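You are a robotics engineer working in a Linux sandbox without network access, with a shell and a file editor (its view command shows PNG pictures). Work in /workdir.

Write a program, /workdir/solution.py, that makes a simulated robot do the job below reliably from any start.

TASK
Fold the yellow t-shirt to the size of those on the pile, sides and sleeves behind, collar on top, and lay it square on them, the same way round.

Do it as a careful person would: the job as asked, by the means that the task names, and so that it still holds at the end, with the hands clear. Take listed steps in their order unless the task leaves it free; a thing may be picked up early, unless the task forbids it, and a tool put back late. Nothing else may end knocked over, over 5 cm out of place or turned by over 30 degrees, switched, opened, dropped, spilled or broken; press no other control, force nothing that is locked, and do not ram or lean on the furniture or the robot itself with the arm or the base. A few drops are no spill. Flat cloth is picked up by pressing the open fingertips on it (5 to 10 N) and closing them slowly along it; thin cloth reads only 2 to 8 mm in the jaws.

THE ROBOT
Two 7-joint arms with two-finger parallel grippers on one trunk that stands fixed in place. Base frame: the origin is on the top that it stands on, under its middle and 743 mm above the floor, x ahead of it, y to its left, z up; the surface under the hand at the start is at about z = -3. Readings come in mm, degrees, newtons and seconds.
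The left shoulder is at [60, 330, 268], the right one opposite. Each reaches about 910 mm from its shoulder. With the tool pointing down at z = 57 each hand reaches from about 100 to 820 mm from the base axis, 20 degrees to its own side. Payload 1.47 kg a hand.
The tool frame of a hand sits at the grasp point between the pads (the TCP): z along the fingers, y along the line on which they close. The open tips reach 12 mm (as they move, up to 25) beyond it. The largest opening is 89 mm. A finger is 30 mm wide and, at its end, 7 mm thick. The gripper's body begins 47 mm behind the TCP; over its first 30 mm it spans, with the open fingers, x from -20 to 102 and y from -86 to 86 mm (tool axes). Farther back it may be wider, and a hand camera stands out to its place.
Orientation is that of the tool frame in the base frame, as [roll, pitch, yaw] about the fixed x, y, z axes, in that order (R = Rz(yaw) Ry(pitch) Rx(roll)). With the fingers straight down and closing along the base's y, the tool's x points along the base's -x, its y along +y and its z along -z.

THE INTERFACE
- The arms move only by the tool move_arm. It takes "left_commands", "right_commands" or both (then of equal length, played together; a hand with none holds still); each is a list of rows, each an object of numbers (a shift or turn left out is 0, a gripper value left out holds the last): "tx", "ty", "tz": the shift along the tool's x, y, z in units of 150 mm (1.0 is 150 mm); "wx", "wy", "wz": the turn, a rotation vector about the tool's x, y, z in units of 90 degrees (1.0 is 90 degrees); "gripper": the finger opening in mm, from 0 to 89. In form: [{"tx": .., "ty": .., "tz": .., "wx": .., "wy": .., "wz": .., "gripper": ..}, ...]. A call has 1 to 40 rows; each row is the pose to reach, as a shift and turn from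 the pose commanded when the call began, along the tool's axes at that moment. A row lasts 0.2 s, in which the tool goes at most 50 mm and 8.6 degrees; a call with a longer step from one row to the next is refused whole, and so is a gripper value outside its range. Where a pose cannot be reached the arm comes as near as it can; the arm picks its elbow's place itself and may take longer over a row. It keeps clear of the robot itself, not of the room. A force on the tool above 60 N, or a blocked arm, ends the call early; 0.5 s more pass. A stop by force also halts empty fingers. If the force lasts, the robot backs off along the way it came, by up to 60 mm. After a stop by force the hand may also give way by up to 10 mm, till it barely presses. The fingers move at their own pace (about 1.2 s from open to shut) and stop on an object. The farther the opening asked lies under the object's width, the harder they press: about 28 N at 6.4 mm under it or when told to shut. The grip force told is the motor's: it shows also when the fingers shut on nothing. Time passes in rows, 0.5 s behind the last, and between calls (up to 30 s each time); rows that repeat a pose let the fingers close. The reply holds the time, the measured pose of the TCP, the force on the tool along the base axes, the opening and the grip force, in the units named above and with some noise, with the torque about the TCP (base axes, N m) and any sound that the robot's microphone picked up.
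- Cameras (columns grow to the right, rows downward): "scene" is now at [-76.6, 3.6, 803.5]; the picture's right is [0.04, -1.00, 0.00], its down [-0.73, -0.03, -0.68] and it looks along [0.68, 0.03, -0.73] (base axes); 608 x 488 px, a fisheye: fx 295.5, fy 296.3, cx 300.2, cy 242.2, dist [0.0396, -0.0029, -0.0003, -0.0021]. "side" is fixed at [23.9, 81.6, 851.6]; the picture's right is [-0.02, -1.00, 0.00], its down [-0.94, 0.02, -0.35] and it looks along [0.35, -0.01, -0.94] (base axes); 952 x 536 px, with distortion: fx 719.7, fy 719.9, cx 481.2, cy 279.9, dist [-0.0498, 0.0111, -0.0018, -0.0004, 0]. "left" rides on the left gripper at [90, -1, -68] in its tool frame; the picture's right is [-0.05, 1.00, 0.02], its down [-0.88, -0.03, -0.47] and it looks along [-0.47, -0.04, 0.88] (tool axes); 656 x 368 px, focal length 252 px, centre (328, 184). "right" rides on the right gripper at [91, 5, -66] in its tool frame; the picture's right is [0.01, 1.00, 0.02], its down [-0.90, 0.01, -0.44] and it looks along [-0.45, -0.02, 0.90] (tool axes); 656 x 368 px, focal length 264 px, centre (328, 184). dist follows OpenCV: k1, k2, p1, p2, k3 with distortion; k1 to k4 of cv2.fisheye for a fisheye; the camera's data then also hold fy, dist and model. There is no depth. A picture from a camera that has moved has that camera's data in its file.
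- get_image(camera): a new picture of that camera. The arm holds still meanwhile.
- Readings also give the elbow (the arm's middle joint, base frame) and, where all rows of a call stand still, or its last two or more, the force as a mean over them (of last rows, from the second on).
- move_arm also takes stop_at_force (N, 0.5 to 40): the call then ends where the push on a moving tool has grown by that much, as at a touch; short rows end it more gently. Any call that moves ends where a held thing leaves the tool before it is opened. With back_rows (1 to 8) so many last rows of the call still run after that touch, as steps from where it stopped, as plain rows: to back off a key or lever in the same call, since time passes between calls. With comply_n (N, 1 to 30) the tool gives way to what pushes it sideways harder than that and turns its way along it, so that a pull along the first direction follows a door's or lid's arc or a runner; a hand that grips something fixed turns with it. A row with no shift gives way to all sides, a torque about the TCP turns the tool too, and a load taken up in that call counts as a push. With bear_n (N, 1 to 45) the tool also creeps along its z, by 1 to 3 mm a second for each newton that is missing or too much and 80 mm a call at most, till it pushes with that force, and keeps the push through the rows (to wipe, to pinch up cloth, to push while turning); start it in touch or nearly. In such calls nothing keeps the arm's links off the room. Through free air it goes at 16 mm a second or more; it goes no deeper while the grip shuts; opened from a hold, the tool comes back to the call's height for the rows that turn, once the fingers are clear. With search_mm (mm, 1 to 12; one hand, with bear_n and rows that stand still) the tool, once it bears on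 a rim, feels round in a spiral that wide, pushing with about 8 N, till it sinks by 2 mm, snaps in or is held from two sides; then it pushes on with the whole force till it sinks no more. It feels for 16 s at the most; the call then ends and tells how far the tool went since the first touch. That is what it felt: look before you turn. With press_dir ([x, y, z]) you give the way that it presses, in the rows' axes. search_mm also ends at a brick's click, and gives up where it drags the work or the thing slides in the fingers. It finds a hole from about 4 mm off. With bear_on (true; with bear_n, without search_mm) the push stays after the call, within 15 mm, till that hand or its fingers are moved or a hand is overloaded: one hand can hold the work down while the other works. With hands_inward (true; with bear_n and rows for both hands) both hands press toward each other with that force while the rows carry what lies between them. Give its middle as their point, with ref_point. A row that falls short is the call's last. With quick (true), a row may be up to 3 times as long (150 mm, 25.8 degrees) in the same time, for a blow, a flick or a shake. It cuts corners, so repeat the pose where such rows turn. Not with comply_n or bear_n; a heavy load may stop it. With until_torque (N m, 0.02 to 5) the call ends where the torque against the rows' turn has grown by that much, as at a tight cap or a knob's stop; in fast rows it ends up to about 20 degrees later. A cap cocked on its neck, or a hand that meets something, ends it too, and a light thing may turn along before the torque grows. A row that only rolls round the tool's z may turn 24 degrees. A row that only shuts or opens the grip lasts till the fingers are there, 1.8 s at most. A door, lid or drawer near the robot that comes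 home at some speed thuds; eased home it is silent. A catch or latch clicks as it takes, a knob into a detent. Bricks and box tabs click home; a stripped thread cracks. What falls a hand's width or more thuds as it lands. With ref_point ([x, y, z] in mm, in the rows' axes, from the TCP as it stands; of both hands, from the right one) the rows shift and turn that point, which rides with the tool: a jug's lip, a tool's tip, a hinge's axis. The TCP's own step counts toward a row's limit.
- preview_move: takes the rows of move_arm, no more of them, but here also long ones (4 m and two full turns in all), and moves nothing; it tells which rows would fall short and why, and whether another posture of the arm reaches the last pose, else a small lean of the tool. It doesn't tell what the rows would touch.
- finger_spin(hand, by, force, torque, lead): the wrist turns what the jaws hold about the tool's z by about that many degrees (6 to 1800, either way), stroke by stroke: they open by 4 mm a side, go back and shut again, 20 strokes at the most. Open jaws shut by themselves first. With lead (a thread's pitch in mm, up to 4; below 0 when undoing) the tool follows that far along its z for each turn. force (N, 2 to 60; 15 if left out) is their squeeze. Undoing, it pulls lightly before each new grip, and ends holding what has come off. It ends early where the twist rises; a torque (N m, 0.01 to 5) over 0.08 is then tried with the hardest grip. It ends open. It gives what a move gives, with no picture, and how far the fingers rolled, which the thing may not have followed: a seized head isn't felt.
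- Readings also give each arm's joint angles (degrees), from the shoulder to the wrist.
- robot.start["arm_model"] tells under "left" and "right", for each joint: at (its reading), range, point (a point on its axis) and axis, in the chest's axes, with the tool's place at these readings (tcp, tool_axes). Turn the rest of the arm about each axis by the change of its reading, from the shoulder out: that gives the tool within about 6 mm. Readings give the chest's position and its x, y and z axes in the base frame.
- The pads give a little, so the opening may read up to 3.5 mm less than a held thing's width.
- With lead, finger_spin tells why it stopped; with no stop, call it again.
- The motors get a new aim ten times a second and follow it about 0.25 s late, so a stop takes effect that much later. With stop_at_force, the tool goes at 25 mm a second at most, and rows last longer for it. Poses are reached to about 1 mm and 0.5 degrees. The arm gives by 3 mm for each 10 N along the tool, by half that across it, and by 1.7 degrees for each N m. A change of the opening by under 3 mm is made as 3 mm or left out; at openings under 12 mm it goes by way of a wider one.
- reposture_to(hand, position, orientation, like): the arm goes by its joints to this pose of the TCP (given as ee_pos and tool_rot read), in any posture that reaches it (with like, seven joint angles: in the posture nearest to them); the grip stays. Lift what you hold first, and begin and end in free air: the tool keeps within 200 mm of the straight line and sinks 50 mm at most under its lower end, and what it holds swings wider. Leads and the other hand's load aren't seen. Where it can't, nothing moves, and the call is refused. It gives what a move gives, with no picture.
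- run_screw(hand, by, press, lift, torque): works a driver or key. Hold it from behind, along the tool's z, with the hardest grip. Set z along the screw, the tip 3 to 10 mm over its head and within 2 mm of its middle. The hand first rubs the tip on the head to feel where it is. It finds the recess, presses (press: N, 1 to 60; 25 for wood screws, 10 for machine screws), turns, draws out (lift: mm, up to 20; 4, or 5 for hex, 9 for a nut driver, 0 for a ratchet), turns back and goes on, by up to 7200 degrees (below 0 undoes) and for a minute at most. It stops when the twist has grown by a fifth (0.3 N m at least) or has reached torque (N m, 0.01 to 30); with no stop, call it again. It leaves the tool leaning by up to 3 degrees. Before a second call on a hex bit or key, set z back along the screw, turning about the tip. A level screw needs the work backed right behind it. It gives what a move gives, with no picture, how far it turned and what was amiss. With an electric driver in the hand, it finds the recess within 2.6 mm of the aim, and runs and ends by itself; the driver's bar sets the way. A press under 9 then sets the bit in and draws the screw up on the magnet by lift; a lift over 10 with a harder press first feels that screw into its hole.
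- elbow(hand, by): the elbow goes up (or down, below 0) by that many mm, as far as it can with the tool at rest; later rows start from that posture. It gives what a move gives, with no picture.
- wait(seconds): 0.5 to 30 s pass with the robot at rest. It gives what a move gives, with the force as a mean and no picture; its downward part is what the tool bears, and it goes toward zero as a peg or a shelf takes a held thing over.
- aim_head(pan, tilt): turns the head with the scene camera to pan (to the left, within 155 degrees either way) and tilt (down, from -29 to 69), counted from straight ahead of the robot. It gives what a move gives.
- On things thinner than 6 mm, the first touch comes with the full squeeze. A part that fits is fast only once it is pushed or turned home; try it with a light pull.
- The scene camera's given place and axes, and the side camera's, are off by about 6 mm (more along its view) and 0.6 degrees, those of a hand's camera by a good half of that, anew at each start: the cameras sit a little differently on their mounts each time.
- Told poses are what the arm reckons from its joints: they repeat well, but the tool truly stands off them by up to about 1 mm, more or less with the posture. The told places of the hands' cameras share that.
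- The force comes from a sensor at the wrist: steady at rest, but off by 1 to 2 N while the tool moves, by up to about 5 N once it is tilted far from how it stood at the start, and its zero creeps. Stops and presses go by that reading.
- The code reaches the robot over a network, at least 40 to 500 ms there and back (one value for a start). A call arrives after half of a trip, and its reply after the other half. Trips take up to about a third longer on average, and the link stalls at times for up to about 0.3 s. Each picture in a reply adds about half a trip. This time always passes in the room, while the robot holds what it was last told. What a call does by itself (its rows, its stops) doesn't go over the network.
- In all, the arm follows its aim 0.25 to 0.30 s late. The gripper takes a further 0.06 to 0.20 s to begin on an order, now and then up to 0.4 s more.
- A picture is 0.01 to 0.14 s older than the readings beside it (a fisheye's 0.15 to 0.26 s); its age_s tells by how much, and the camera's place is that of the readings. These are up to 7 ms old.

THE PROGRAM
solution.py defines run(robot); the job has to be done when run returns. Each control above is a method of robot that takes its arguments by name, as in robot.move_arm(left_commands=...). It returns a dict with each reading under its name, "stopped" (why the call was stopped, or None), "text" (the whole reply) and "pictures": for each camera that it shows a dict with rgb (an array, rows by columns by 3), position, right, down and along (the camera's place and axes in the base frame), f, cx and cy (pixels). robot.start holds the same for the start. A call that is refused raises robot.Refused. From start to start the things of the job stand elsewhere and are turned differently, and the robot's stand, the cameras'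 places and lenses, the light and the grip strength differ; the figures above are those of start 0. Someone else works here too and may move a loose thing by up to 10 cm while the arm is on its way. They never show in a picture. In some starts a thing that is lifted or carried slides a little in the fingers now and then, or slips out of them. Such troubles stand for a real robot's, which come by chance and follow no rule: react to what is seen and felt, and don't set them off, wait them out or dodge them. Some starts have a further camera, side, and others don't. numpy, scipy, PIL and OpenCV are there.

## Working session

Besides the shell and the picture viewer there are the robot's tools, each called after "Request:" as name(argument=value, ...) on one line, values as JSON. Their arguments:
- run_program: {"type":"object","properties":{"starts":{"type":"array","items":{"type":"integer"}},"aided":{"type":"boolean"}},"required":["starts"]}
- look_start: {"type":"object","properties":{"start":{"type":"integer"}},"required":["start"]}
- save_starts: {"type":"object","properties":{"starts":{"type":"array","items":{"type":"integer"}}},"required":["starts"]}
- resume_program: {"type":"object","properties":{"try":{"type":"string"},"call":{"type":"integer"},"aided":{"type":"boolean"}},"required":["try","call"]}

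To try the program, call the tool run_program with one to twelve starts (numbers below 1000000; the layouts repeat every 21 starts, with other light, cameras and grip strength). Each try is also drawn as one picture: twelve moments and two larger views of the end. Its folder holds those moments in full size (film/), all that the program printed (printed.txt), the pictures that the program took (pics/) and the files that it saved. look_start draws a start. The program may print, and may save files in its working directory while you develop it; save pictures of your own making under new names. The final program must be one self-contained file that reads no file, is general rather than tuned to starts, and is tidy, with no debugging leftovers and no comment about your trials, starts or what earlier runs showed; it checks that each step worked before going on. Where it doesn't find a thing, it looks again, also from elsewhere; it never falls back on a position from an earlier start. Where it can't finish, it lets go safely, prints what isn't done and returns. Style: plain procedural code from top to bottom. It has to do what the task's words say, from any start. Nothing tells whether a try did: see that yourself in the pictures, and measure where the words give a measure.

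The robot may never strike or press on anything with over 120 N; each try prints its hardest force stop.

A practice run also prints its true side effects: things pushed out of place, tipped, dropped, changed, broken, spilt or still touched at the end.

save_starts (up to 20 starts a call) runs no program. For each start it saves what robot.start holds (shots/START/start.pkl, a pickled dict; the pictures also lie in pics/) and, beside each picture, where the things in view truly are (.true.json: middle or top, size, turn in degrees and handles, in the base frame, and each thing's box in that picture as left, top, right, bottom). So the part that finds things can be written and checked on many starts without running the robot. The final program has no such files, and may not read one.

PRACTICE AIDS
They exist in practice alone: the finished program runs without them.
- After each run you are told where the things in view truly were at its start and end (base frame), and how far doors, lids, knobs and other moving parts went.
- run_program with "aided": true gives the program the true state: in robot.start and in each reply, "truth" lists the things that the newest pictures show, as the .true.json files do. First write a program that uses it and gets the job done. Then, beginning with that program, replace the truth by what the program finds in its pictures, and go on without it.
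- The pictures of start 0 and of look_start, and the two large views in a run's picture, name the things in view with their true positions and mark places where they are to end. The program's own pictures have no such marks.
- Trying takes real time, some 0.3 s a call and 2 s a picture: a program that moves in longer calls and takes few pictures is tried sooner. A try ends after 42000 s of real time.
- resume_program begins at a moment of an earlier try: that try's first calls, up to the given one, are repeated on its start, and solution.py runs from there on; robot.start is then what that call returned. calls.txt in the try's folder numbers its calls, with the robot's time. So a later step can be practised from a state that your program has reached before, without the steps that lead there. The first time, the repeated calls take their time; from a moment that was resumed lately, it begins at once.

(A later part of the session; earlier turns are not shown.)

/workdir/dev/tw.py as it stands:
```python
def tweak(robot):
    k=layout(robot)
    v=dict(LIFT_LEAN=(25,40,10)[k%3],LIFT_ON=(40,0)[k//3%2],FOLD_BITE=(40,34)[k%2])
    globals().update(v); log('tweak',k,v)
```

Request:
run_program(starts=[63,64,65,66,67,68,69,70,71,72,73,74], aided=true)

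```text
start 63: the program ran to its end; ended at 186 s after 90 calls; force stops 0; side effects: none; picture: runs/012_start63/film.png
truly, at the start (base frame, mm): yellow t-shirt middle [273.0, 17.0, -1.0], its own corners (two of the hem, then the upper outer ends) [[81.0, 227.0, -2.0], [411.0, 267.0, -1.0], [537.0, -67.0, -1.0], [36.0, -126.0, 0.0]], the middle of its top edge [297.0, -184.0, -2.0], 100% lying open; folded red t-shirt middle [411.0, 396.0, 28.0], turned 103.0 degrees; folded grey t-shirt middle [401.0, 384.0, 7.0], turned 100.0 degrees; shallow box middle [323.0, -403.0, 27.0], turned 136.0 degrees
truly, at the end (base frame, mm): yellow t-shirt middle [431.0, 414.0, 53.0], its own corners (two of the hem, then the upper outer ends) [[332.0, 345.0, 55.0], [295.0, 423.0, 52.0], [431.0, 360.0, 53.0], [385.0, 451.0, 53.0]], the middle of its top edge [337.0, 365.0, 56.0], 26% lying open; folded red t-shirt middle [411.0, 396.0, 28.0], turned 103.0 degrees; folded grey t-shirt middle [401.0, 384.0, 7.0], turned 100.0 degrees; shallow box middle [323.0, -403.0, 27.0], turned 136.0 degrees

start 64: the program ran to its end; ended at 163 s after 89 calls; force stops 0; side effects: none; picture: runs/012_start64/film.png
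truly, at the start (base frame, mm): yellow t-shirt middle [294.0, -56.0, -6.0], its own corners (two of the hem, then the upper outer ends) [[141.0, 185.0, -7.0], [473.0, 166.0, -6.0], [539.0, -185.0, -6.0], [35.0, -155.0, -6.0]], the middle of its top edge [282.0, -258.0, -7.0], 100% lying open; folded red t-shirt middle [400.0, 322.0, 23.0], turned 91.0 degrees; folded grey t-shirt middle [388.0, 317.0, 2.0], turned 89.0 degrees; shallow box middle [294.0, -457.0, 22.0], turned 39.0 degrees
truly, at the end (base frame, mm): yellow t-shirt middle [399.0, 327.0, 49.0], its own corners (two of the hem, then the upper outer ends) [[306.0, 298.0, 43.0], [310.0, 323.0, 46.0], [358.0, 297.0, 62.0], [350.0, 378.0, 50.0]], the middle of its top edge [291.0, 325.0, 35.0], 24% lying open; folded red t-shirt middle [400.0, 322.0, 23.0], turned 91.0 degrees; folded grey t-shirt middle [388.0, 317.0, 2.0], turned 89.0 degrees; shallow box middle [294.0, -457.0, 22.0], turned 39.0 degrees

start 65: the program ran to its end; ended at 167 s after 89 calls; force stops 0; side effects: none; picture: runs/012_start65/film.png
truly, at the start (base frame, mm): yellow t-shirt middle [266.0, -44.0, -3.0], its own corners (two of the hem, then the upper outer ends) [[34.0, 122.0, -3.0], [350.0, 228.0, -3.0], [541.0, -73.0, -2.0], [63.0, -233.0, -2.0]], the middle of its top edge [330.0, -237.0, -3.0], 100% lying open; folded red t-shirt middle [276.0, 415.0, 26.0], turned 90.0 degrees; folded grey t-shirt middle [266.0, 413.0, 5.0], turned 87.0 degrees
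truly, at the end (base frame, mm): yellow t-shirt middle [293.0, 422.0, 51.0], its own corners (two of the hem, then the upper outer ends) [[187.0, 385.0, 52.0], [187.0, 489.0, 52.0], [270.0, 359.0, 67.0], [254.0, 465.0, 55.0]], the middle of its top edge [182.0, 418.0, 40.0], 28% lying open; folded red t-shirt middle [277.0, 415.0, 26.0], turned 90.0 degrees; folded grey t-shirt middle [267.0, 413.0, 5.0], turned 87.0 degrees; shallow box middle [323.0, -478.0, 25.0], turned 99.0 degrees

start 66: the program ran to its end; ended at 170 s after 90 calls; force stops 0; side effects: none; picture: runs/012_start66/film.png
truly, at the start (base frame, mm): yellow t-shirt middle [279.0, 13.0, 0.0], its own corners (two of the hem, then the upper outer ends) [[73.0, 211.0, 0.0], [401.0, 271.0, 0.0], [547.0, -54.0, 1.0], [51.0, -145.0, 1.0]], the middle of its top edge [315.0, -186.0, 0.0], 100% lying open; folded red t-shirt middle [306.0, 454.0, 29.0], turned 129.0 degrees; folded grey t-shirt middle [302.0, 448.0, 8.0], turned 127.0 degrees; shallow box middle [339.0, -473.0, 28.0], turned 90.0 degrees
truly, at the end (base frame, mm): yellow t-shirt middle [298.0, 462.0, 56.0], its own corners (two of the hem, then the upper outer ends) [[259.0, 361.0, 62.0], [195.0, 449.0, 49.0], [263.0, 386.0, 49.0], [245.0, 469.0, 55.0]], the middle of its top edge [240.0, 367.0, 49.0], 29% lying open; folded red t-shirt middle [306.0, 454.0, 29.0], turned 129.0 degrees; shallow box middle [339.0, -473.0, 28.0], turned 90.0 degrees; folded grey t-shirt middle [302.0, 448.0, 8.0], turned 127.0 degrees

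start 67: the program ran to its end; ended at 173 s after 91 calls; force stops 0; side effects: none; picture: runs/012_start67/film.png
truly, at the start (base frame, mm): yellow t-shirt middle [279.0, -59.0, -6.0], its own corners (two of the hem, then the upper outer ends) [[101.0, 164.0, -6.0], [434.0, 181.0, -6.0], [537.0, -161.0, -5.0], [33.0, -186.0, -5.0]], the middle of its top edge [289.0, -261.0, -6.0], 100% lying open; folded red t-shirt middle [289.0, 400.0, 23.0], turned 86.0 degrees; folded grey t-shirt middle [279.0, 403.0, 2.0], turned 83.0 degrees; shallow box middle [321.0, -472.0, 22.0], turned 45.0 degrees
truly, at the end (base frame, mm): yellow t-shirt middle [299.0, 407.0, 53.0], its own corners (two of the hem, then the upper outer ends) [[195.0, 393.0, 44.0], [241.0, 408.0, 35.0], [275.0, 359.0, 57.0], [262.0, 461.0, 61.0]], the middle of its top edge [193.0, 397.0, 46.0], 23% lying open; folded red t-shirt middle [291.0, 400.0, 23.0], turned 86.0 degrees; folded grey t-shirt middle [279.0, 403.0, 2.0], turned 83.0 degrees; shallow box middle [321.0, -472.0, 22.0], turned 45.0 degrees

start 68: the program ran to its end; ended at 174 s after 89 calls; force stops 0; side effects: none; picture: runs/012_start68/film.png
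truly, at the start (base frame, mm): yellow t-shirt middle [276.0, -64.0, -5.0], its own corners (two of the hem, then the upper outer ends) [[93.0, 155.0, -5.0], [425.0, 180.0, -5.0], [536.0, -159.0, -4.0], [33.0, -196.0, -4.0]], the middle of its top edge [291.0, -266.0, -5.0], 100% lying open; shallow box middle [321.0, -473.0, 23.0], turned 50.0 degrees; folded red t-shirt middle [292.0, 389.0, 24.0], turned 116.0 degrees; folded grey t-shirt middle [284.0, 381.0, 3.0], turned 114.0 degrees
truly, at the end (base frame, mm): yellow t-shirt middle [300.0, 392.0, 52.0], its own corners (two of the hem, then the upper outer ends) [[233.0, 293.0, 50.0], [188.0, 374.0, 44.0], [292.0, 325.0, 64.0], [243.0, 410.0, 53.0]], the middle of its top edge [209.0, 343.0, 38.0], 26% lying open; folded red t-shirt middle [292.0, 389.0, 24.0], turned 116.0 degrees; folded grey t-shirt middle [284.0, 381.0, 3.0], turned 114.0 degrees; shallow box middle [321.0, -473.0, 23.0], turned 50.0 degrees

start 69: the program ran to its end; ended at 188 s after 91 calls; force stops 0; side effects: none; picture: runs/012_start69/film.png
truly, at the start (base frame, mm): yellow t-shirt middle [289.0, -36.0, 0.0], its own corners (two of the hem, then the upper outer ends) [[133.0, 202.0, 0.0], [465.0, 188.0, 0.0], [536.0, -161.0, 1.0], [32.0, -140.0, 1.0]], the middle of its top edge [281.0, -239.0, 0.0], 100% lying open; folded red t-shirt middle [289.0, 369.0, 29.0], turned 83.0 degrees; shallow box middle [324.0, -490.0, 28.0], turned 98.0 degrees; folded grey t-shirt middle [279.0, 372.0, 8.0], turned 81.0 degrees
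truly, at the end (base frame, mm): yellow t-shirt middle [307.0, 373.0, 54.0], its own corners (two of the hem, then the upper outer ends) [[207.0, 378.0, 59.0], [204.0, 403.0, 54.0], [266.0, 309.0, 65.0], [282.0, 460.0, 50.0]], the middle of its top edge [193.0, 373.0, 54.0], 24% lying open; folded red t-shirt middle [304.0, 368.0, 29.0], turned 84.0 degrees; folded grey t-shirt middle [290.0, 372.0, 8.0], turned 81.0 degrees; shallow box middle [324.0, -490.0, 28.0], turned 98.0 degrees

start 70: the program ran to its end; ended at 169 s after 90 calls; force stops 0; side effects: none; picture: runs/012_start70/film.png
truly, at the start (base frame, mm): yellow t-shirt middle [323.0, -20.0, 2.0], its own corners (two of the hem, then the upper outer ends) [[145.0, 204.0, 1.0], [478.0, 219.0, 2.0], [580.0, -123.0, 2.0], [76.0, -146.0, 2.0]], the middle of its top edge [332.0, -223.0, 1.0], 100% lying open; shallow box middle [351.0, -418.0, 29.0], turned 71.0 degrees; folded red t-shirt middle [267.0, 391.0, 30.0], turned 100.0 degrees; folded grey t-shirt middle [255.0, 382.0, 9.0], turned 97.0 degrees
truly, at the end (base frame, mm): yellow t-shirt middle [267.0, 391.0, 59.0], its own corners (two of the hem, then the upper outer ends) [[179.0, 348.0, 49.0], [181.0, 421.0, 42.0], [223.0, 359.0, 64.0], [219.0, 433.0, 56.0]], the middle of its top edge [173.0, 397.0, 59.0], 24% lying open; shallow box middle [351.0, -418.0, 29.0], turned 71.0 degrees; folded red t-shirt middle [267.0, 391.0, 30.0], turned 100.0 degrees; folded grey t-shirt middle [255.0, 382.0, 9.0], turned 97.0 degrees

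start 71: the program ran to its end; ended at 166 s after 91 calls; force stops 0; side effects: none; picture: runs/012_start71/film.png
truly, at the start (base frame, mm): yellow t-shirt middle [314.0, -21.0, 0.0], its own corners (two of the hem, then the upper outer ends) [[111.0, 180.0, 0.0], [439.0, 235.0, 0.0], [581.0, -93.0, 1.0], [84.0, -176.0, 1.0]], the middle of its top edge [347.0, -221.0, 0.0], 100% lying open; folded red t-shirt middle [354.0, 407.0, 29.0], turned 101.0 degrees; folded grey t-shirt middle [343.0, 395.0, 8.0], turned 98.0 degrees; shallow box middle [291.0, -496.0, 28.0], turned 99.0 degrees
truly, at the end (base frame, mm): yellow t-shirt middle [371.0, 408.0, 56.0], its own corners (two of the hem, then the upper outer ends) [[274.0, 340.0, 50.0], [257.0, 384.0, 60.0], [364.0, 343.0, 69.0], [321.0, 455.0, 52.0]], the middle of its top edge [269.0, 370.0, 57.0], 24% lying open; folded red t-shirt middle [354.0, 407.0, 29.0], turned 101.0 degrees; folded grey t-shirt middle [343.0, 395.0, 8.0], turned 98.0 degrees; shallow box middle [291.0, -496.0, 28.0], turned 99.0 degrees

start 72: the program ran to its end; ended at 176 s after 89 calls; force stops 0; side effects: none; picture: runs/012_start72/film.png
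truly, at the start (base frame, mm): yellow t-shirt middle [316.0, 33.0, 2.0], its own corners (two of the hem, then the upper outer ends) [[146.0, 262.0, 1.0], [479.0, 267.0, 2.0], [570.0, -78.0, 2.0], [66.0, -86.0, 2.0]], the middle of its top edge [320.0, -170.0, 1.0], 100% lying open; folded red t-shirt middle [417.0, 418.0, 31.0], turned 98.0 degrees; folded grey t-shirt middle [408.0, 413.0, 9.0], turned 95.0 degrees; shallow box middle [342.0, -441.0, 29.0], turned 106.0 degrees
truly, at the end (base frame, mm): yellow t-shirt middle [434.0, 426.0, 57.0], its own corners (two of the hem, then the upper outer ends) [[327.0, 388.0, 58.0], [312.0, 434.0, 52.0], [435.0, 358.0, 65.0], [388.0, 476.0, 55.0]], the middle of its top edge [330.0, 387.0, 62.0], 25% lying open; folded red t-shirt middle [417.0, 418.0, 31.0], turned 98.0 degrees; folded grey t-shirt middle [408.0, 413.0, 9.0], turned 95.0 degrees; shallow box middle [342.0, -441.0, 29.0], turned 106.0 degrees

start 73: the program ran to its end; ended at 182 s after 90 calls; force stops 0; side effects: none; picture: runs/012_start73/film.png
truly, at the start (base frame, mm): yellow t-shirt middle [286.0, -53.0, -5.0], its own corners (two of the hem, then the upper outer ends) [[132.0, 188.0, -5.0], [465.0, 170.0, -5.0], [532.0, -181.0, -4.0], [28.0, -153.0, -4.0]], the middle of its top edge [275.0, -255.0, -5.0], 100% lying open; folded red t-shirt middle [283.0, 357.0, 24.0], turned 105.0 degrees; folded grey t-shirt middle [274.0, 347.0, 3.0], turned 102.0 degrees; shallow box middle [298.0, -446.0, 23.0], turned 62.0 degrees
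truly, at the end (base frame, mm): yellow t-shirt middle [300.0, 364.0, 50.0], its own corners (two of the hem, then the upper outer ends) [[202.0, 313.0, 43.0], [189.0, 339.0, 47.0], [298.0, 302.0, 51.0], [249.0, 413.0, 57.0]], the middle of its top edge [202.0, 317.0, 49.0], 24% lying open; folded red t-shirt middle [283.0, 357.0, 24.0], turned 105.0 degrees; folded grey t-shirt middle [274.0, 347.0, 3.0], turned 102.0 degrees; shallow box middle [298.0, -446.0, 23.0], turned 62.0 degrees

start 74: the program ran to its end; ended at 184 s after 90 calls; force stops 0; side effects: none; picture: runs/012_start74/film.png
truly, at the start (base frame, mm): yellow t-shirt middle [296.0, -49.0, -2.0], its own corners (two of the hem, then the upper outer ends) [[112.0, 169.0, -2.0], [444.0, 195.0, -2.0], [557.0, -144.0, -1.0], [54.0, -183.0, -1.0]], the middle of its top edge [312.0, -251.0, -2.0], 100% lying open; folded red t-shirt middle [364.0, 346.0, 27.0], turned 110.0 degrees; folded grey t-shirt middle [356.0, 334.0, 6.0], turned 107.0 degrees
truly, at the end (base frame, mm): yellow t-shirt middle [354.0, 340.0, 56.0], its own corners (two of the hem, then the upper outer ends) [[294.0, 264.0, 52.0], [323.0, 371.0, 39.0], [257.0, 292.0, 37.0], [309.0, 367.0, 56.0]], the middle of its top edge [276.0, 282.0, 44.0], 26% lying open; folded red t-shirt middle [364.0, 346.0, 27.0], turned 110.0 degrees; folded grey t-shirt middle [356.0, 334.0, 6.0], turned 107.0 degrees
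```

```bash
cd /workdir/dev; ls; cat show.py; wc -l p1_base.py p2_vision.py p3_steps.py wrap.py tw.py
```

```text
a.png
b.png
cam.py
e1.py
e2.py
e3.py
e4.py
e5.py
fake.py
kin.py
lib0.py
log.txt
m1.png
m2.png
mont.py
off.py
p1_base.py
p2_vision.py
p3_steps.py
show.py
stats.py
t1.py
t2.py
tw.py
view.py
wrap.py
"""show.py run-prefix : per start, strip / packet / end seen from above"""
from off import *; import sys,json
def pics(d):
    P=pickle.load(open(d+'/pics.pkl','rb')); out=[]
    fs=[f for f in sorted(glob.glob(d+'/pics/*.png')) if not os.path.basename(f).startswith('000')]
    i=len(fs)-1
    for q in P[::-1]:
        j=i
        while j>=0 and not(fs[j].endswith(q['camera']+'.png') and np.linalg.norm(json.load(open(fs[j][:-4]+'.json'))['position']-q['position'])<1): j-=1
        if j>=0: out.append(dict(q,file=fs[j])); i=j-1
    return out[::-1]
def rect(f,pose,z,hu,hv,k=1.):
    p=load(f); I,J=np.meshgrid(np.arange(-hu,hu,1/k),np.arange(hv,-hv,-1/k))
    u,v=project(p,placed(np.dstack([I,J]),pose,z)); return cv2.remap(np.ascontiguousarray(p['rgb'][...,::-1]),u.astype('f4'),v.astype('f4'),cv2.INTER_CUBIC)
def lvl(im): return np.clip(im*(225/max(60,np.percentile(im.max(2),93))),0,255).astype('u1')
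def pile_pose(s):
    t=T[s%21]['folded red t-shirt']; return [*t['centre'][:2],t['yaw']+90],t['foot_top_z'][1]
def height(f1,f2,pose,z0,hu=135,hv=135):
    A,B=load(f1),load(f2); I,J=np.meshgrid(np.arange(-hu,hu,1.),np.arange(hv,-hv,-1.)); G=placed(np.dstack([I,J]),pose,0); C=[]; zs=np.arange(0,70,2.); Y=[]
    def R(p,z):
        u,v=project(p,G+[0,0,z0+z]); return np.log(cv2.remap(p['rgb'].astype('f4'),u.astype('f4'),v.astype('f4'),cv2.INTER_LINEAR)+8)
    g=lambda a,s:cv2.GaussianBlur(a,(0,0),s)
    for z in zs:
        a,b=R(A,z),R(B,z); Y.append(a[...,1]-a[...,2]-.6*abs(a[...,0]-a[...,1])); a,b=[g(i[...,1]+i[...,0],1.2)-g(i[...,1]+i[...,0],4) for i in(a,b)]
        a,b=[i/np.sqrt(g(i*i,4)+1e-5) for i in(a,b)]; C.append(g(a*b,7))
    H=cv2.medianBlur(np.argmax(C,0).astype('u1'),15)*2
    m=(g(Y[8],1)>.25).astype('u1'); c=max(cv2.findContours(m,cv2.RETR_EXTERNAL,1)[0],key=cv2.contourArea); m=cv2.morphologyEx(cv2.fillPoly(m*0,[c],1),cv2.MORPH_CLOSE,np.ones((9,9)))
    inner=cv2.erode(m,np.ones((25,25)))>0; x,y,w,h=cv2.boundingRect(c); r=cv2.minAreaRect(c)
    im=cv2.applyColorMap(np.clip(H*255./60,0,255).astype('u1'),cv2.COLORMAP_TURBO)*m[...,None]
    return im,'fold %d collar %d v %d..%d size %dx%d fill %.2f turn %.0f H10/50/90/99 %s sd %.1f'%(x-hu,x+w-hu,hv-y-h,hv-y,w,h,m.sum()/r[1][0]/r[1][1],(r[2]+45)%90-45,np.percentile(H[inner],[10,50,90,99]).astype(int),H[inner].std())
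if __name__=='__main__':
    ims=[];lab=[]
    for d in sorted(sum([glob.glob(f'/workdir/runs/{a}*') for a in sys.argv[1:]],[])):
        s=int(d.split('start')[1]); P=pics(d); L=open(d+'/log.txt').read(); row_=[]
        m=list(re.finditer(r"find_shirt in \w+ \{'stage': 2, 'pose': (\[.*?\])",L))
        if m:
            n=int(re.findall(r'\n(\d+) ',L[m[-1].end():])[0]); q=[q for q in P if q['n']<n and q['camera']=='right'][-1]
            row_.append(rect(q['file'],eval(m[-1].group(1)),5,240,135))
        m=re.findall(r"find_shirt in \w+ \{'stage': 3, 'pose': (\[.*?\])",L); D=[q for q in P if q['by']=='look_down']
        if m:
            p=eval(m[0]); q=min(D,key=lambda q:np.linalg.norm(q['position'][:2]-p[:2])); row_.append(rect(q['file'],p,10,135,135))
        p,z=pile_pose(s); im=rect(D[-1]['file'],p,z+12,155,135); row_.append(im)
        row_=[lvl(i) for i in row_]; cv2.rectangle(row_[-1],(155-114,135-94),(155+114,135+94),(255,255,255),1)
        S=[q for q in P if q['by']=='stereo']
        if S:
            Hm,txt=height(D[-1]['file'],S[-1]['file'],p,z); row_.append(Hm); print(s,txt)
        ims.append(cv2.resize(np.hstack(row_),None,fx=.72,fy=.72,interpolation=cv2.INTER_AREA)); lab.append('%d(%d)'%(s,s%21))
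    cv2.imwrite('m1.png',montage(ims,2 if max(i.shape[1] for i in ims)>700 else 3 if ims[0].shape[1]>400 else 6,None,lab))
  188 p1_base.py
  129 p2_vision.py
  351 p3_steps.py
   58 wrap.py
    4 tw.py
  730 total
```

```bash
cd /workdir/dev; cat p1_base.py p2_vision.py
```

```text
"""Fold the yellow t-shirt to the size of those on the pile and lay it on them.

The shirt lies face down. Both hands fold its far side and then its near side
onto its back, and one hand folds the hem up to the collar. The packet is then
lifted by its fold and draped onto the pile, which turns it collar side up.

Lengths are in mm and angles in degrees. A pose on the table is (x, y, heading);
in a shirt's own frame u runs toward the collar and v across it.
"""
import cv2
import numpy as np
from scipy.spatial.transform import Rotation, Slerp

HANDS = ('left', 'right')
UP = np.array([0.0, 0.0, 1.0])
SHOULDER = {'left': np.array([60.0, 330.0, 0.0]), 'right': np.array([60.0, -330.0, 0.0])}
POSTURE = [10, -15, 4, 118, 1, 77, 13]   # elbow up, clear of what is behind the robot
TIP = 24                                 # from the TCP to the fingertips
WRIST = 282                              # from the fingertips back to the wrist
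LOOKOUTS = [(500, 230, 290), (470, 380, 340), (400, 200, 360)]   # x, |y|, z of the hands

# Half of a t-shirt's outline as (u, v), from the middle of the shirt.
HEM, COLLAR = -226, 226
OPEN_SIDE = [(HEM, 167), (38, 168), (23, 205), (114, 261), (185, 142)]
NECK = [(216, 66), (COLLAR, 54), (215, 28), (211, 1)]

CELL = 5                                 # of the map of the table
MAP = np.dstack(np.meshgrid(np.arange(-100, 751, CELL), np.arange(-700, 701, CELL), indexing='ij'))

reading = {}                             # the robot's latest reply
camera_shift = {}                        # how far each hand's camera sits off its told place


class Trouble(Exception):
    """The job cannot go on."""


class Retry(Exception):
    """A step failed in a way that a fresh look may mend."""


# ---------------------------------------------------------------- geometry

def direction(heading):
    return np.array([np.cos(np.radians(heading)), np.sin(np.radians(heading)), 0.0])


def heading_of(vector):
    return np.degrees(np.arctan2(vector[1], vector[0]))


def unit(vector):
    return np.asarray(vector, float) / np.linalg.norm(vector)


def turned(vectors, heading):
    """Level vectors, given in a frame with that heading, in the base frame."""
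    return np.asarray(vectors, float)[..., :2] @ [direction(heading), direction(heading + 90)]


def placed(points, pose, z=0.0):
    return turned(points, pose[2]) + [pose[0], pose[1], z]


def reach_of(hand, points):
    return np.linalg.norm((points - SHOULDER[hand])[..., :2], axis=-1)


def nearer_hand(point):
    """The hand on the point's side, then the other one."""
    return HANDS if point[1] > 0 else HANDS[::-1]


def tool(camera_side, toward=UP, lean=0.0):
    """Fingers down, swung about the camera side by lean so that they point toward a side."""
    x = unit(camera_side)
    z = toward * np.sin(np.radians(lean)) - UP * np.cos(np.radians(lean))
    z = unit(z - x * (x @ z))
    return Rotation.from_matrix(np.column_stack([x, np.cross(z, x), z]))


def outline(plus_side, minus_side):
    return np.vstack([plus_side + NECK, np.array(minus_side + NECK)[::-1] * [1, -1]]).astype(float)


def packet_outline(length, width):
    """A folded shirt about its own middle."""
    side = [(COLLAR - length, width / 2 - 3), (205, width / 2 + 3)]
    return outline(side, side) - [COLLAR - length / 2, 0]


def border(shape):
    """Points all round an outline, and the outward normal at each."""
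    points, normals = [], []
    for a, b in zip(shape, np.roll(shape, -1, axis=0)):
        count = int(np.linalg.norm(b - a) / 6)
        points += [a + (b - a) * (i + 0.5) / count for i in range(count)]
        normals += [unit([a[1] - b[1], b[0] - a[0]])] * count
    return np.array(points), np.array(normals)


# ------------------------------------------------------------------ motion
# A waypoint is (fingertips' place, orientation, opening or None).

def where(hand):
    rotation = Rotation.from_euler('xyz', reading[hand + '_tool_rot'], degrees=True)
    return reading[hand + '_ee_pos'] + rotation.apply([0, 0, TIP]), rotation, None


def row(hand, waypoint):
    tips, rotation, opening = waypoint
    back = where(hand)[1].inv()
    shift = back.apply(tips - rotation.apply([0, 0, TIP]) - reading[hand + '_ee_pos']) / 150
    turn = (back * rotation).as_rotvec(degrees=True) / 90
    command = dict(zip(('tx', 'ty', 'tz', 'wx', 'wy', 'wz'), map(float, [*shift, *turn])))
    if opening is not None:
        command['gripper'] = float(opening)
    return command


def elbow_is_safe(hand, waypoint):
    """With the wrist drawn in toward the shoulder, the elbow would swing out behind the robot."""
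    wrist = waypoint[0] - waypoint[1].apply([0, 0, WRIST])
    return reach_of(hand, wrist) > np.interp(wrist[2], (340, 430), (200, 250))


def play(robot, paths, **options):
    """Run the hands' waypoints, one a row. Tells whether they all ran."""
    if not all(elbow_is_safe(hand, waypoint) for hand, path in paths.items() for waypoint in path):
        return False
    count = max(map(len, paths.values()))
    for first in range(0, count, 40):
        rows = range(first, min(first + 40, count))
        commands = {hand + '_commands': [row(hand, path[min(i, len(path) - 1)]) for i in rows]
                    for hand, path in paths.items()}
        reading.update(robot.move_arm(**commands, **options))
        if reading['stopped'] or 'out of reach' in reading['text']:
            return False
    return True


def rows_needed(a, b, step):
    turn = np.degrees((a[1].inv() * b[1]).magnitude())
    return int(max(np.linalg.norm(b[0] - a[0]) / step, turn / 7)) + 1


def line(a, b, count):
    turn = Slerp([0, 1], Rotation.concatenate([a[1], b[1]]))
    return [(a[0] + (b[0] - a[0]) * t, turn(t), b[2]) for t in np.arange(1, count + 1) / count]


def go(robot, routes, step=40, **options):
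    """Take the hands together through their waypoints, by at most step mm a row."""
    paths = {hand: [where(hand)] for hand in routes}
    for leg in zip(*routes.values()):
        count = max(rows_needed(paths[hand][-1], end, step) for hand, end in zip(routes, leg))
        for hand, end in zip(routes, leg):
            paths[hand] += line(paths[hand][-1], end, count)
    return play(robot, {hand: path[1:] + path[-1:] for hand, path in paths.items()}, **options)


def lookout(hand, number=0):
    x, y, z = LOOKOUTS[number]
    return np.array([x, y * np.sign(SHOULDER[hand][1]), z - TIP]), tool(direction(0)), 60


def set_posture(robot, hand, number=0):
    tips, rotation, _ = lookout(hand, number)
    try:
        reading.update(robot.reposture_to(
            hand=hand, position=(tips + UP * TIP).tolist(),
            orientation=rotation.as_euler('xyz', degrees=True).tolist(), like=POSTURE))
    except robot.Refused:
        return False
    return not reading['stopped']


def stand_back(robot, number=0):
    go(robot, {hand: [lookout(hand, number)] for hand in HANDS})
    for hand in HANDS:
        if abs(reading[hand + '_joint angles'][2] - POSTURE[2]) > 8:
            set_posture(robot, hand, number)


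def holding(hand):
    return 0.8 < reading[hand + '_grip_width'] < 20


# ------------------------------------------------------------------ vision

def pixels(view, points):
    """Columns and rows at which points of the base frame show in a picture."""
    x, y, z = (np.dot(points - view['position'], view[axis]) for axis in ('right', 'down', 'along'))
    if view.get('model') == 'fisheye':
        radius = np.hypot(x, y) + 1e-9
        angle = np.arctan2(radius, z)
        scale = angle * np.polyval([*view['dist'][::-1], 1], angle ** 2) / radius
    else:
        scale = 1 / np.maximum(z, 1)
    return view['f'] * x * scale + view['cx'], view.get('fy', view['f']) * y * scale + view['cy']


def finger_mask(view, hand):
    mask = np.zeros(view['rgb'].shape[:2], np.uint8)
    gap = reading[hand + '_grip_width'] / 2
    end = 27 - 13 * (gap / 44.5) ** 2
    corners = [(x * width, y, z) for x in (-1, 1) for width, y, z in (
        (16, gap - 5, end), (16, gap + 12, end), (20, gap - 12, -47), (20, gap + 50, -47))]
    for side in (-1, 1):
        points = reading[hand + '_ee_pos'] + where(hand)[1].apply(np.multiply(corners, [1, side, 1]))
        cv2.fillConvexPoly(mask, cv2.convexHull(np.column_stack(pixels(view, points)).astype(np.int32)), 1)
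    return mask > 0


def look(robot, camera):
    """A picture with maps of how yellow, red and warm it is; NaN behind the fingers."""
    reading.update(robot.get_image(camera=camera))
    view = dict(reading['pictures'][camera])
    light = np.log(cv2.GaussianBlur(view['rgb'].astype(np.float32), (0, 0), 0.8) + 8)
    if camera in HANDS:
        view['position'] = view['position'] + where(camera)[1].apply(camera_shift.get(camera, np.zeros(3)))
        light[finger_mask(view, camera)] = np.nan
    red_green, green_blue = light[..., 0] - light[..., 1], light[..., 1] - light[..., 2]
    view['yellow'] = green_blue - 0.6 * np.abs(red_green)
    view['red'] = red_green - 0.5 * np.maximum(green_blue, 0)
    view['warm'] = red_green + green_blue
    return view


def sample(view, colour, points, z):
    """The colour map at a 2D array of places at height z; NaN where they are not in view."""
    columns, rows = pixels(view, np.dstack([points[..., :2], np.full(points.shape[:2], z)]))
    return cv2.remap(view[colour], columns.astype(np.float32), rows.astype(np.float32),
                     cv2.INTER_LINEAR, borderValue=np.nan)


def threshold(values):
    """Parts cloth from background, by the cloth's own colour in this picture."""
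    strong = values[values > 0.3]
    return np.clip(0.42 * np.percentile(strong, 70), 0.18, 0.4) if strong.size else 0.3


def cloth_map(views, colour, z):
    """Votes on the table's map: 1 where the views show the colour, -1 where they don't."""
    votes = []
    for view in views:
        values = sample(view, colour, MAP, z)
        votes.append(np.clip(3 * (values / threshold(values) - 1.15), -1, 1))
    return (np.nansum(votes, axis=0) / np.maximum(np.isfinite(votes).sum(axis=0), 1)).astype(np.float32)


def search(votes, shape, headings):
    """Where an outline covers the most cloth and has the least round it: (area in mm2, pose)."""
    best = (-np.inf, None)
    half = int(np.linalg.norm(shape, axis=1).max() / CELL) + 6
    padded = np.pad(votes, half)
    for heading in headings:
        stamp = np.zeros((2 * half + 1,) * 2, np.float32)
        cv2.fillPoly(stamp, [np.round(turned(shape, heading)[:, 1::-1] / CELL + half).astype(np.int32)], 1)
        rim = cv2.dilate(stamp, np.ones((9, 9))) - stamp
        scores = (cv2.matchTemplate(padded, stamp, cv2.TM_CCORR)
                  - cv2.matchTemplate(np.maximum(padded, 0), rim, cv2.TM_CCORR)) * CELL ** 2
        cell = np.unravel_index(scores.argmax(), scores.shape)
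        if scores[cell] > best[0]:
            best = (scores[cell], np.array([*MAP[cell], heading], float))
    return best


def edge_offsets(view, colour, points, normals, z, span):
    """How far the cloth's edge lies outside each point: +-span if farther, NaN if hidden."""
    steps = np.arange(-span, span) + 0.5
    values = sample(view, colour, points[:, None] + normals[:, None] * steps[:, None], z)
    gain = np.cumsum(np.where(values > threshold(values), 1, -1), axis=1)
    offsets = np.pad(gain, ((0, 0), (1, 0))).argmax(axis=1) - float(span)
    return np.where(np.isnan(values).any(axis=1), np.nan, offsets)


def fit(views, colour, edge, pose, z, freedom):
    """Fit border points to the cloth's edge: shift them (freedom 2), turn (3) and stretch (5).

    Gives the pose, the stretch along u and v, and what is left of the offsets at the points.
    """
    points, normals = edge
    state = np.array([*pose, 1.0, 1.0])
    damping = np.array([0.5, 0.5, 2, 2e4, 2e4])[:freedom]
    for span in (28, 20, 16, 16, 16, 16):
        arms, ways = turned(points * state[3:], state[2]), turned(normals, state[2])
        offsets = np.array([edge_offsets(view, colour, arms + [*state[:2], 0], ways, z, span) for view in views])
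        slopes = np.column_stack([ways[:, :2], np.radians(np.cross(arms, ways)[:, 2]), points * normals])[:, :freedom]
        known = np.nan_to_num(offsets, nan=span)
        weights = (np.abs(known) < span) / (1 + (known * 4 / span) ** 2)
        state[:freedom] += np.linalg.solve(slopes.T * weights.sum(axis=0) @ slopes + np.diag(damping),
                                           slopes.T @ (weights * known).sum(axis=0))
    clearest = np.nan_to_num(np.abs(offsets), nan=np.inf).argmin(axis=0)
    return state[:3], state[3:], offsets[clearest, np.arange(len(points))]


def agreement(offsets, within=12):
    """The share of an outline that lies on the cloth's edge; half of it may be hidden."""
    return np.sum(np.abs(offsets) < within) / max(np.isfinite(offsets).sum(), len(offsets) / 2)


def look_down(robot, hand, pose, z):
    """A picture from straight above a folded shirt."""
    view = look(robot, hand)
    back = where(hand)[1].inv()
    mount = back.apply(view['position'] - where(hand)[0])
    pitch = np.arccos(back.apply(view['along'])[2]) - np.radians(5)
    out = placed([0, 0], pose) - SHOULDER[hand]
    radius = max(np.linalg.norm(out), 220)
    side = direction(heading_of(out) + np.sign(SHOULDER[hand][1]) * np.interp(radius, (250, 550), (135, 45)))
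    rotation = tool(side * np.cos(pitch) + UP * np.sin(pitch))
    eye = SHOULDER[hand] + unit(out) * radius + UP * (z + 360)
    go(robot, {hand: [(eye - rotation.apply(mount), rotation, 89)]})
    return look(robot, hand)
```

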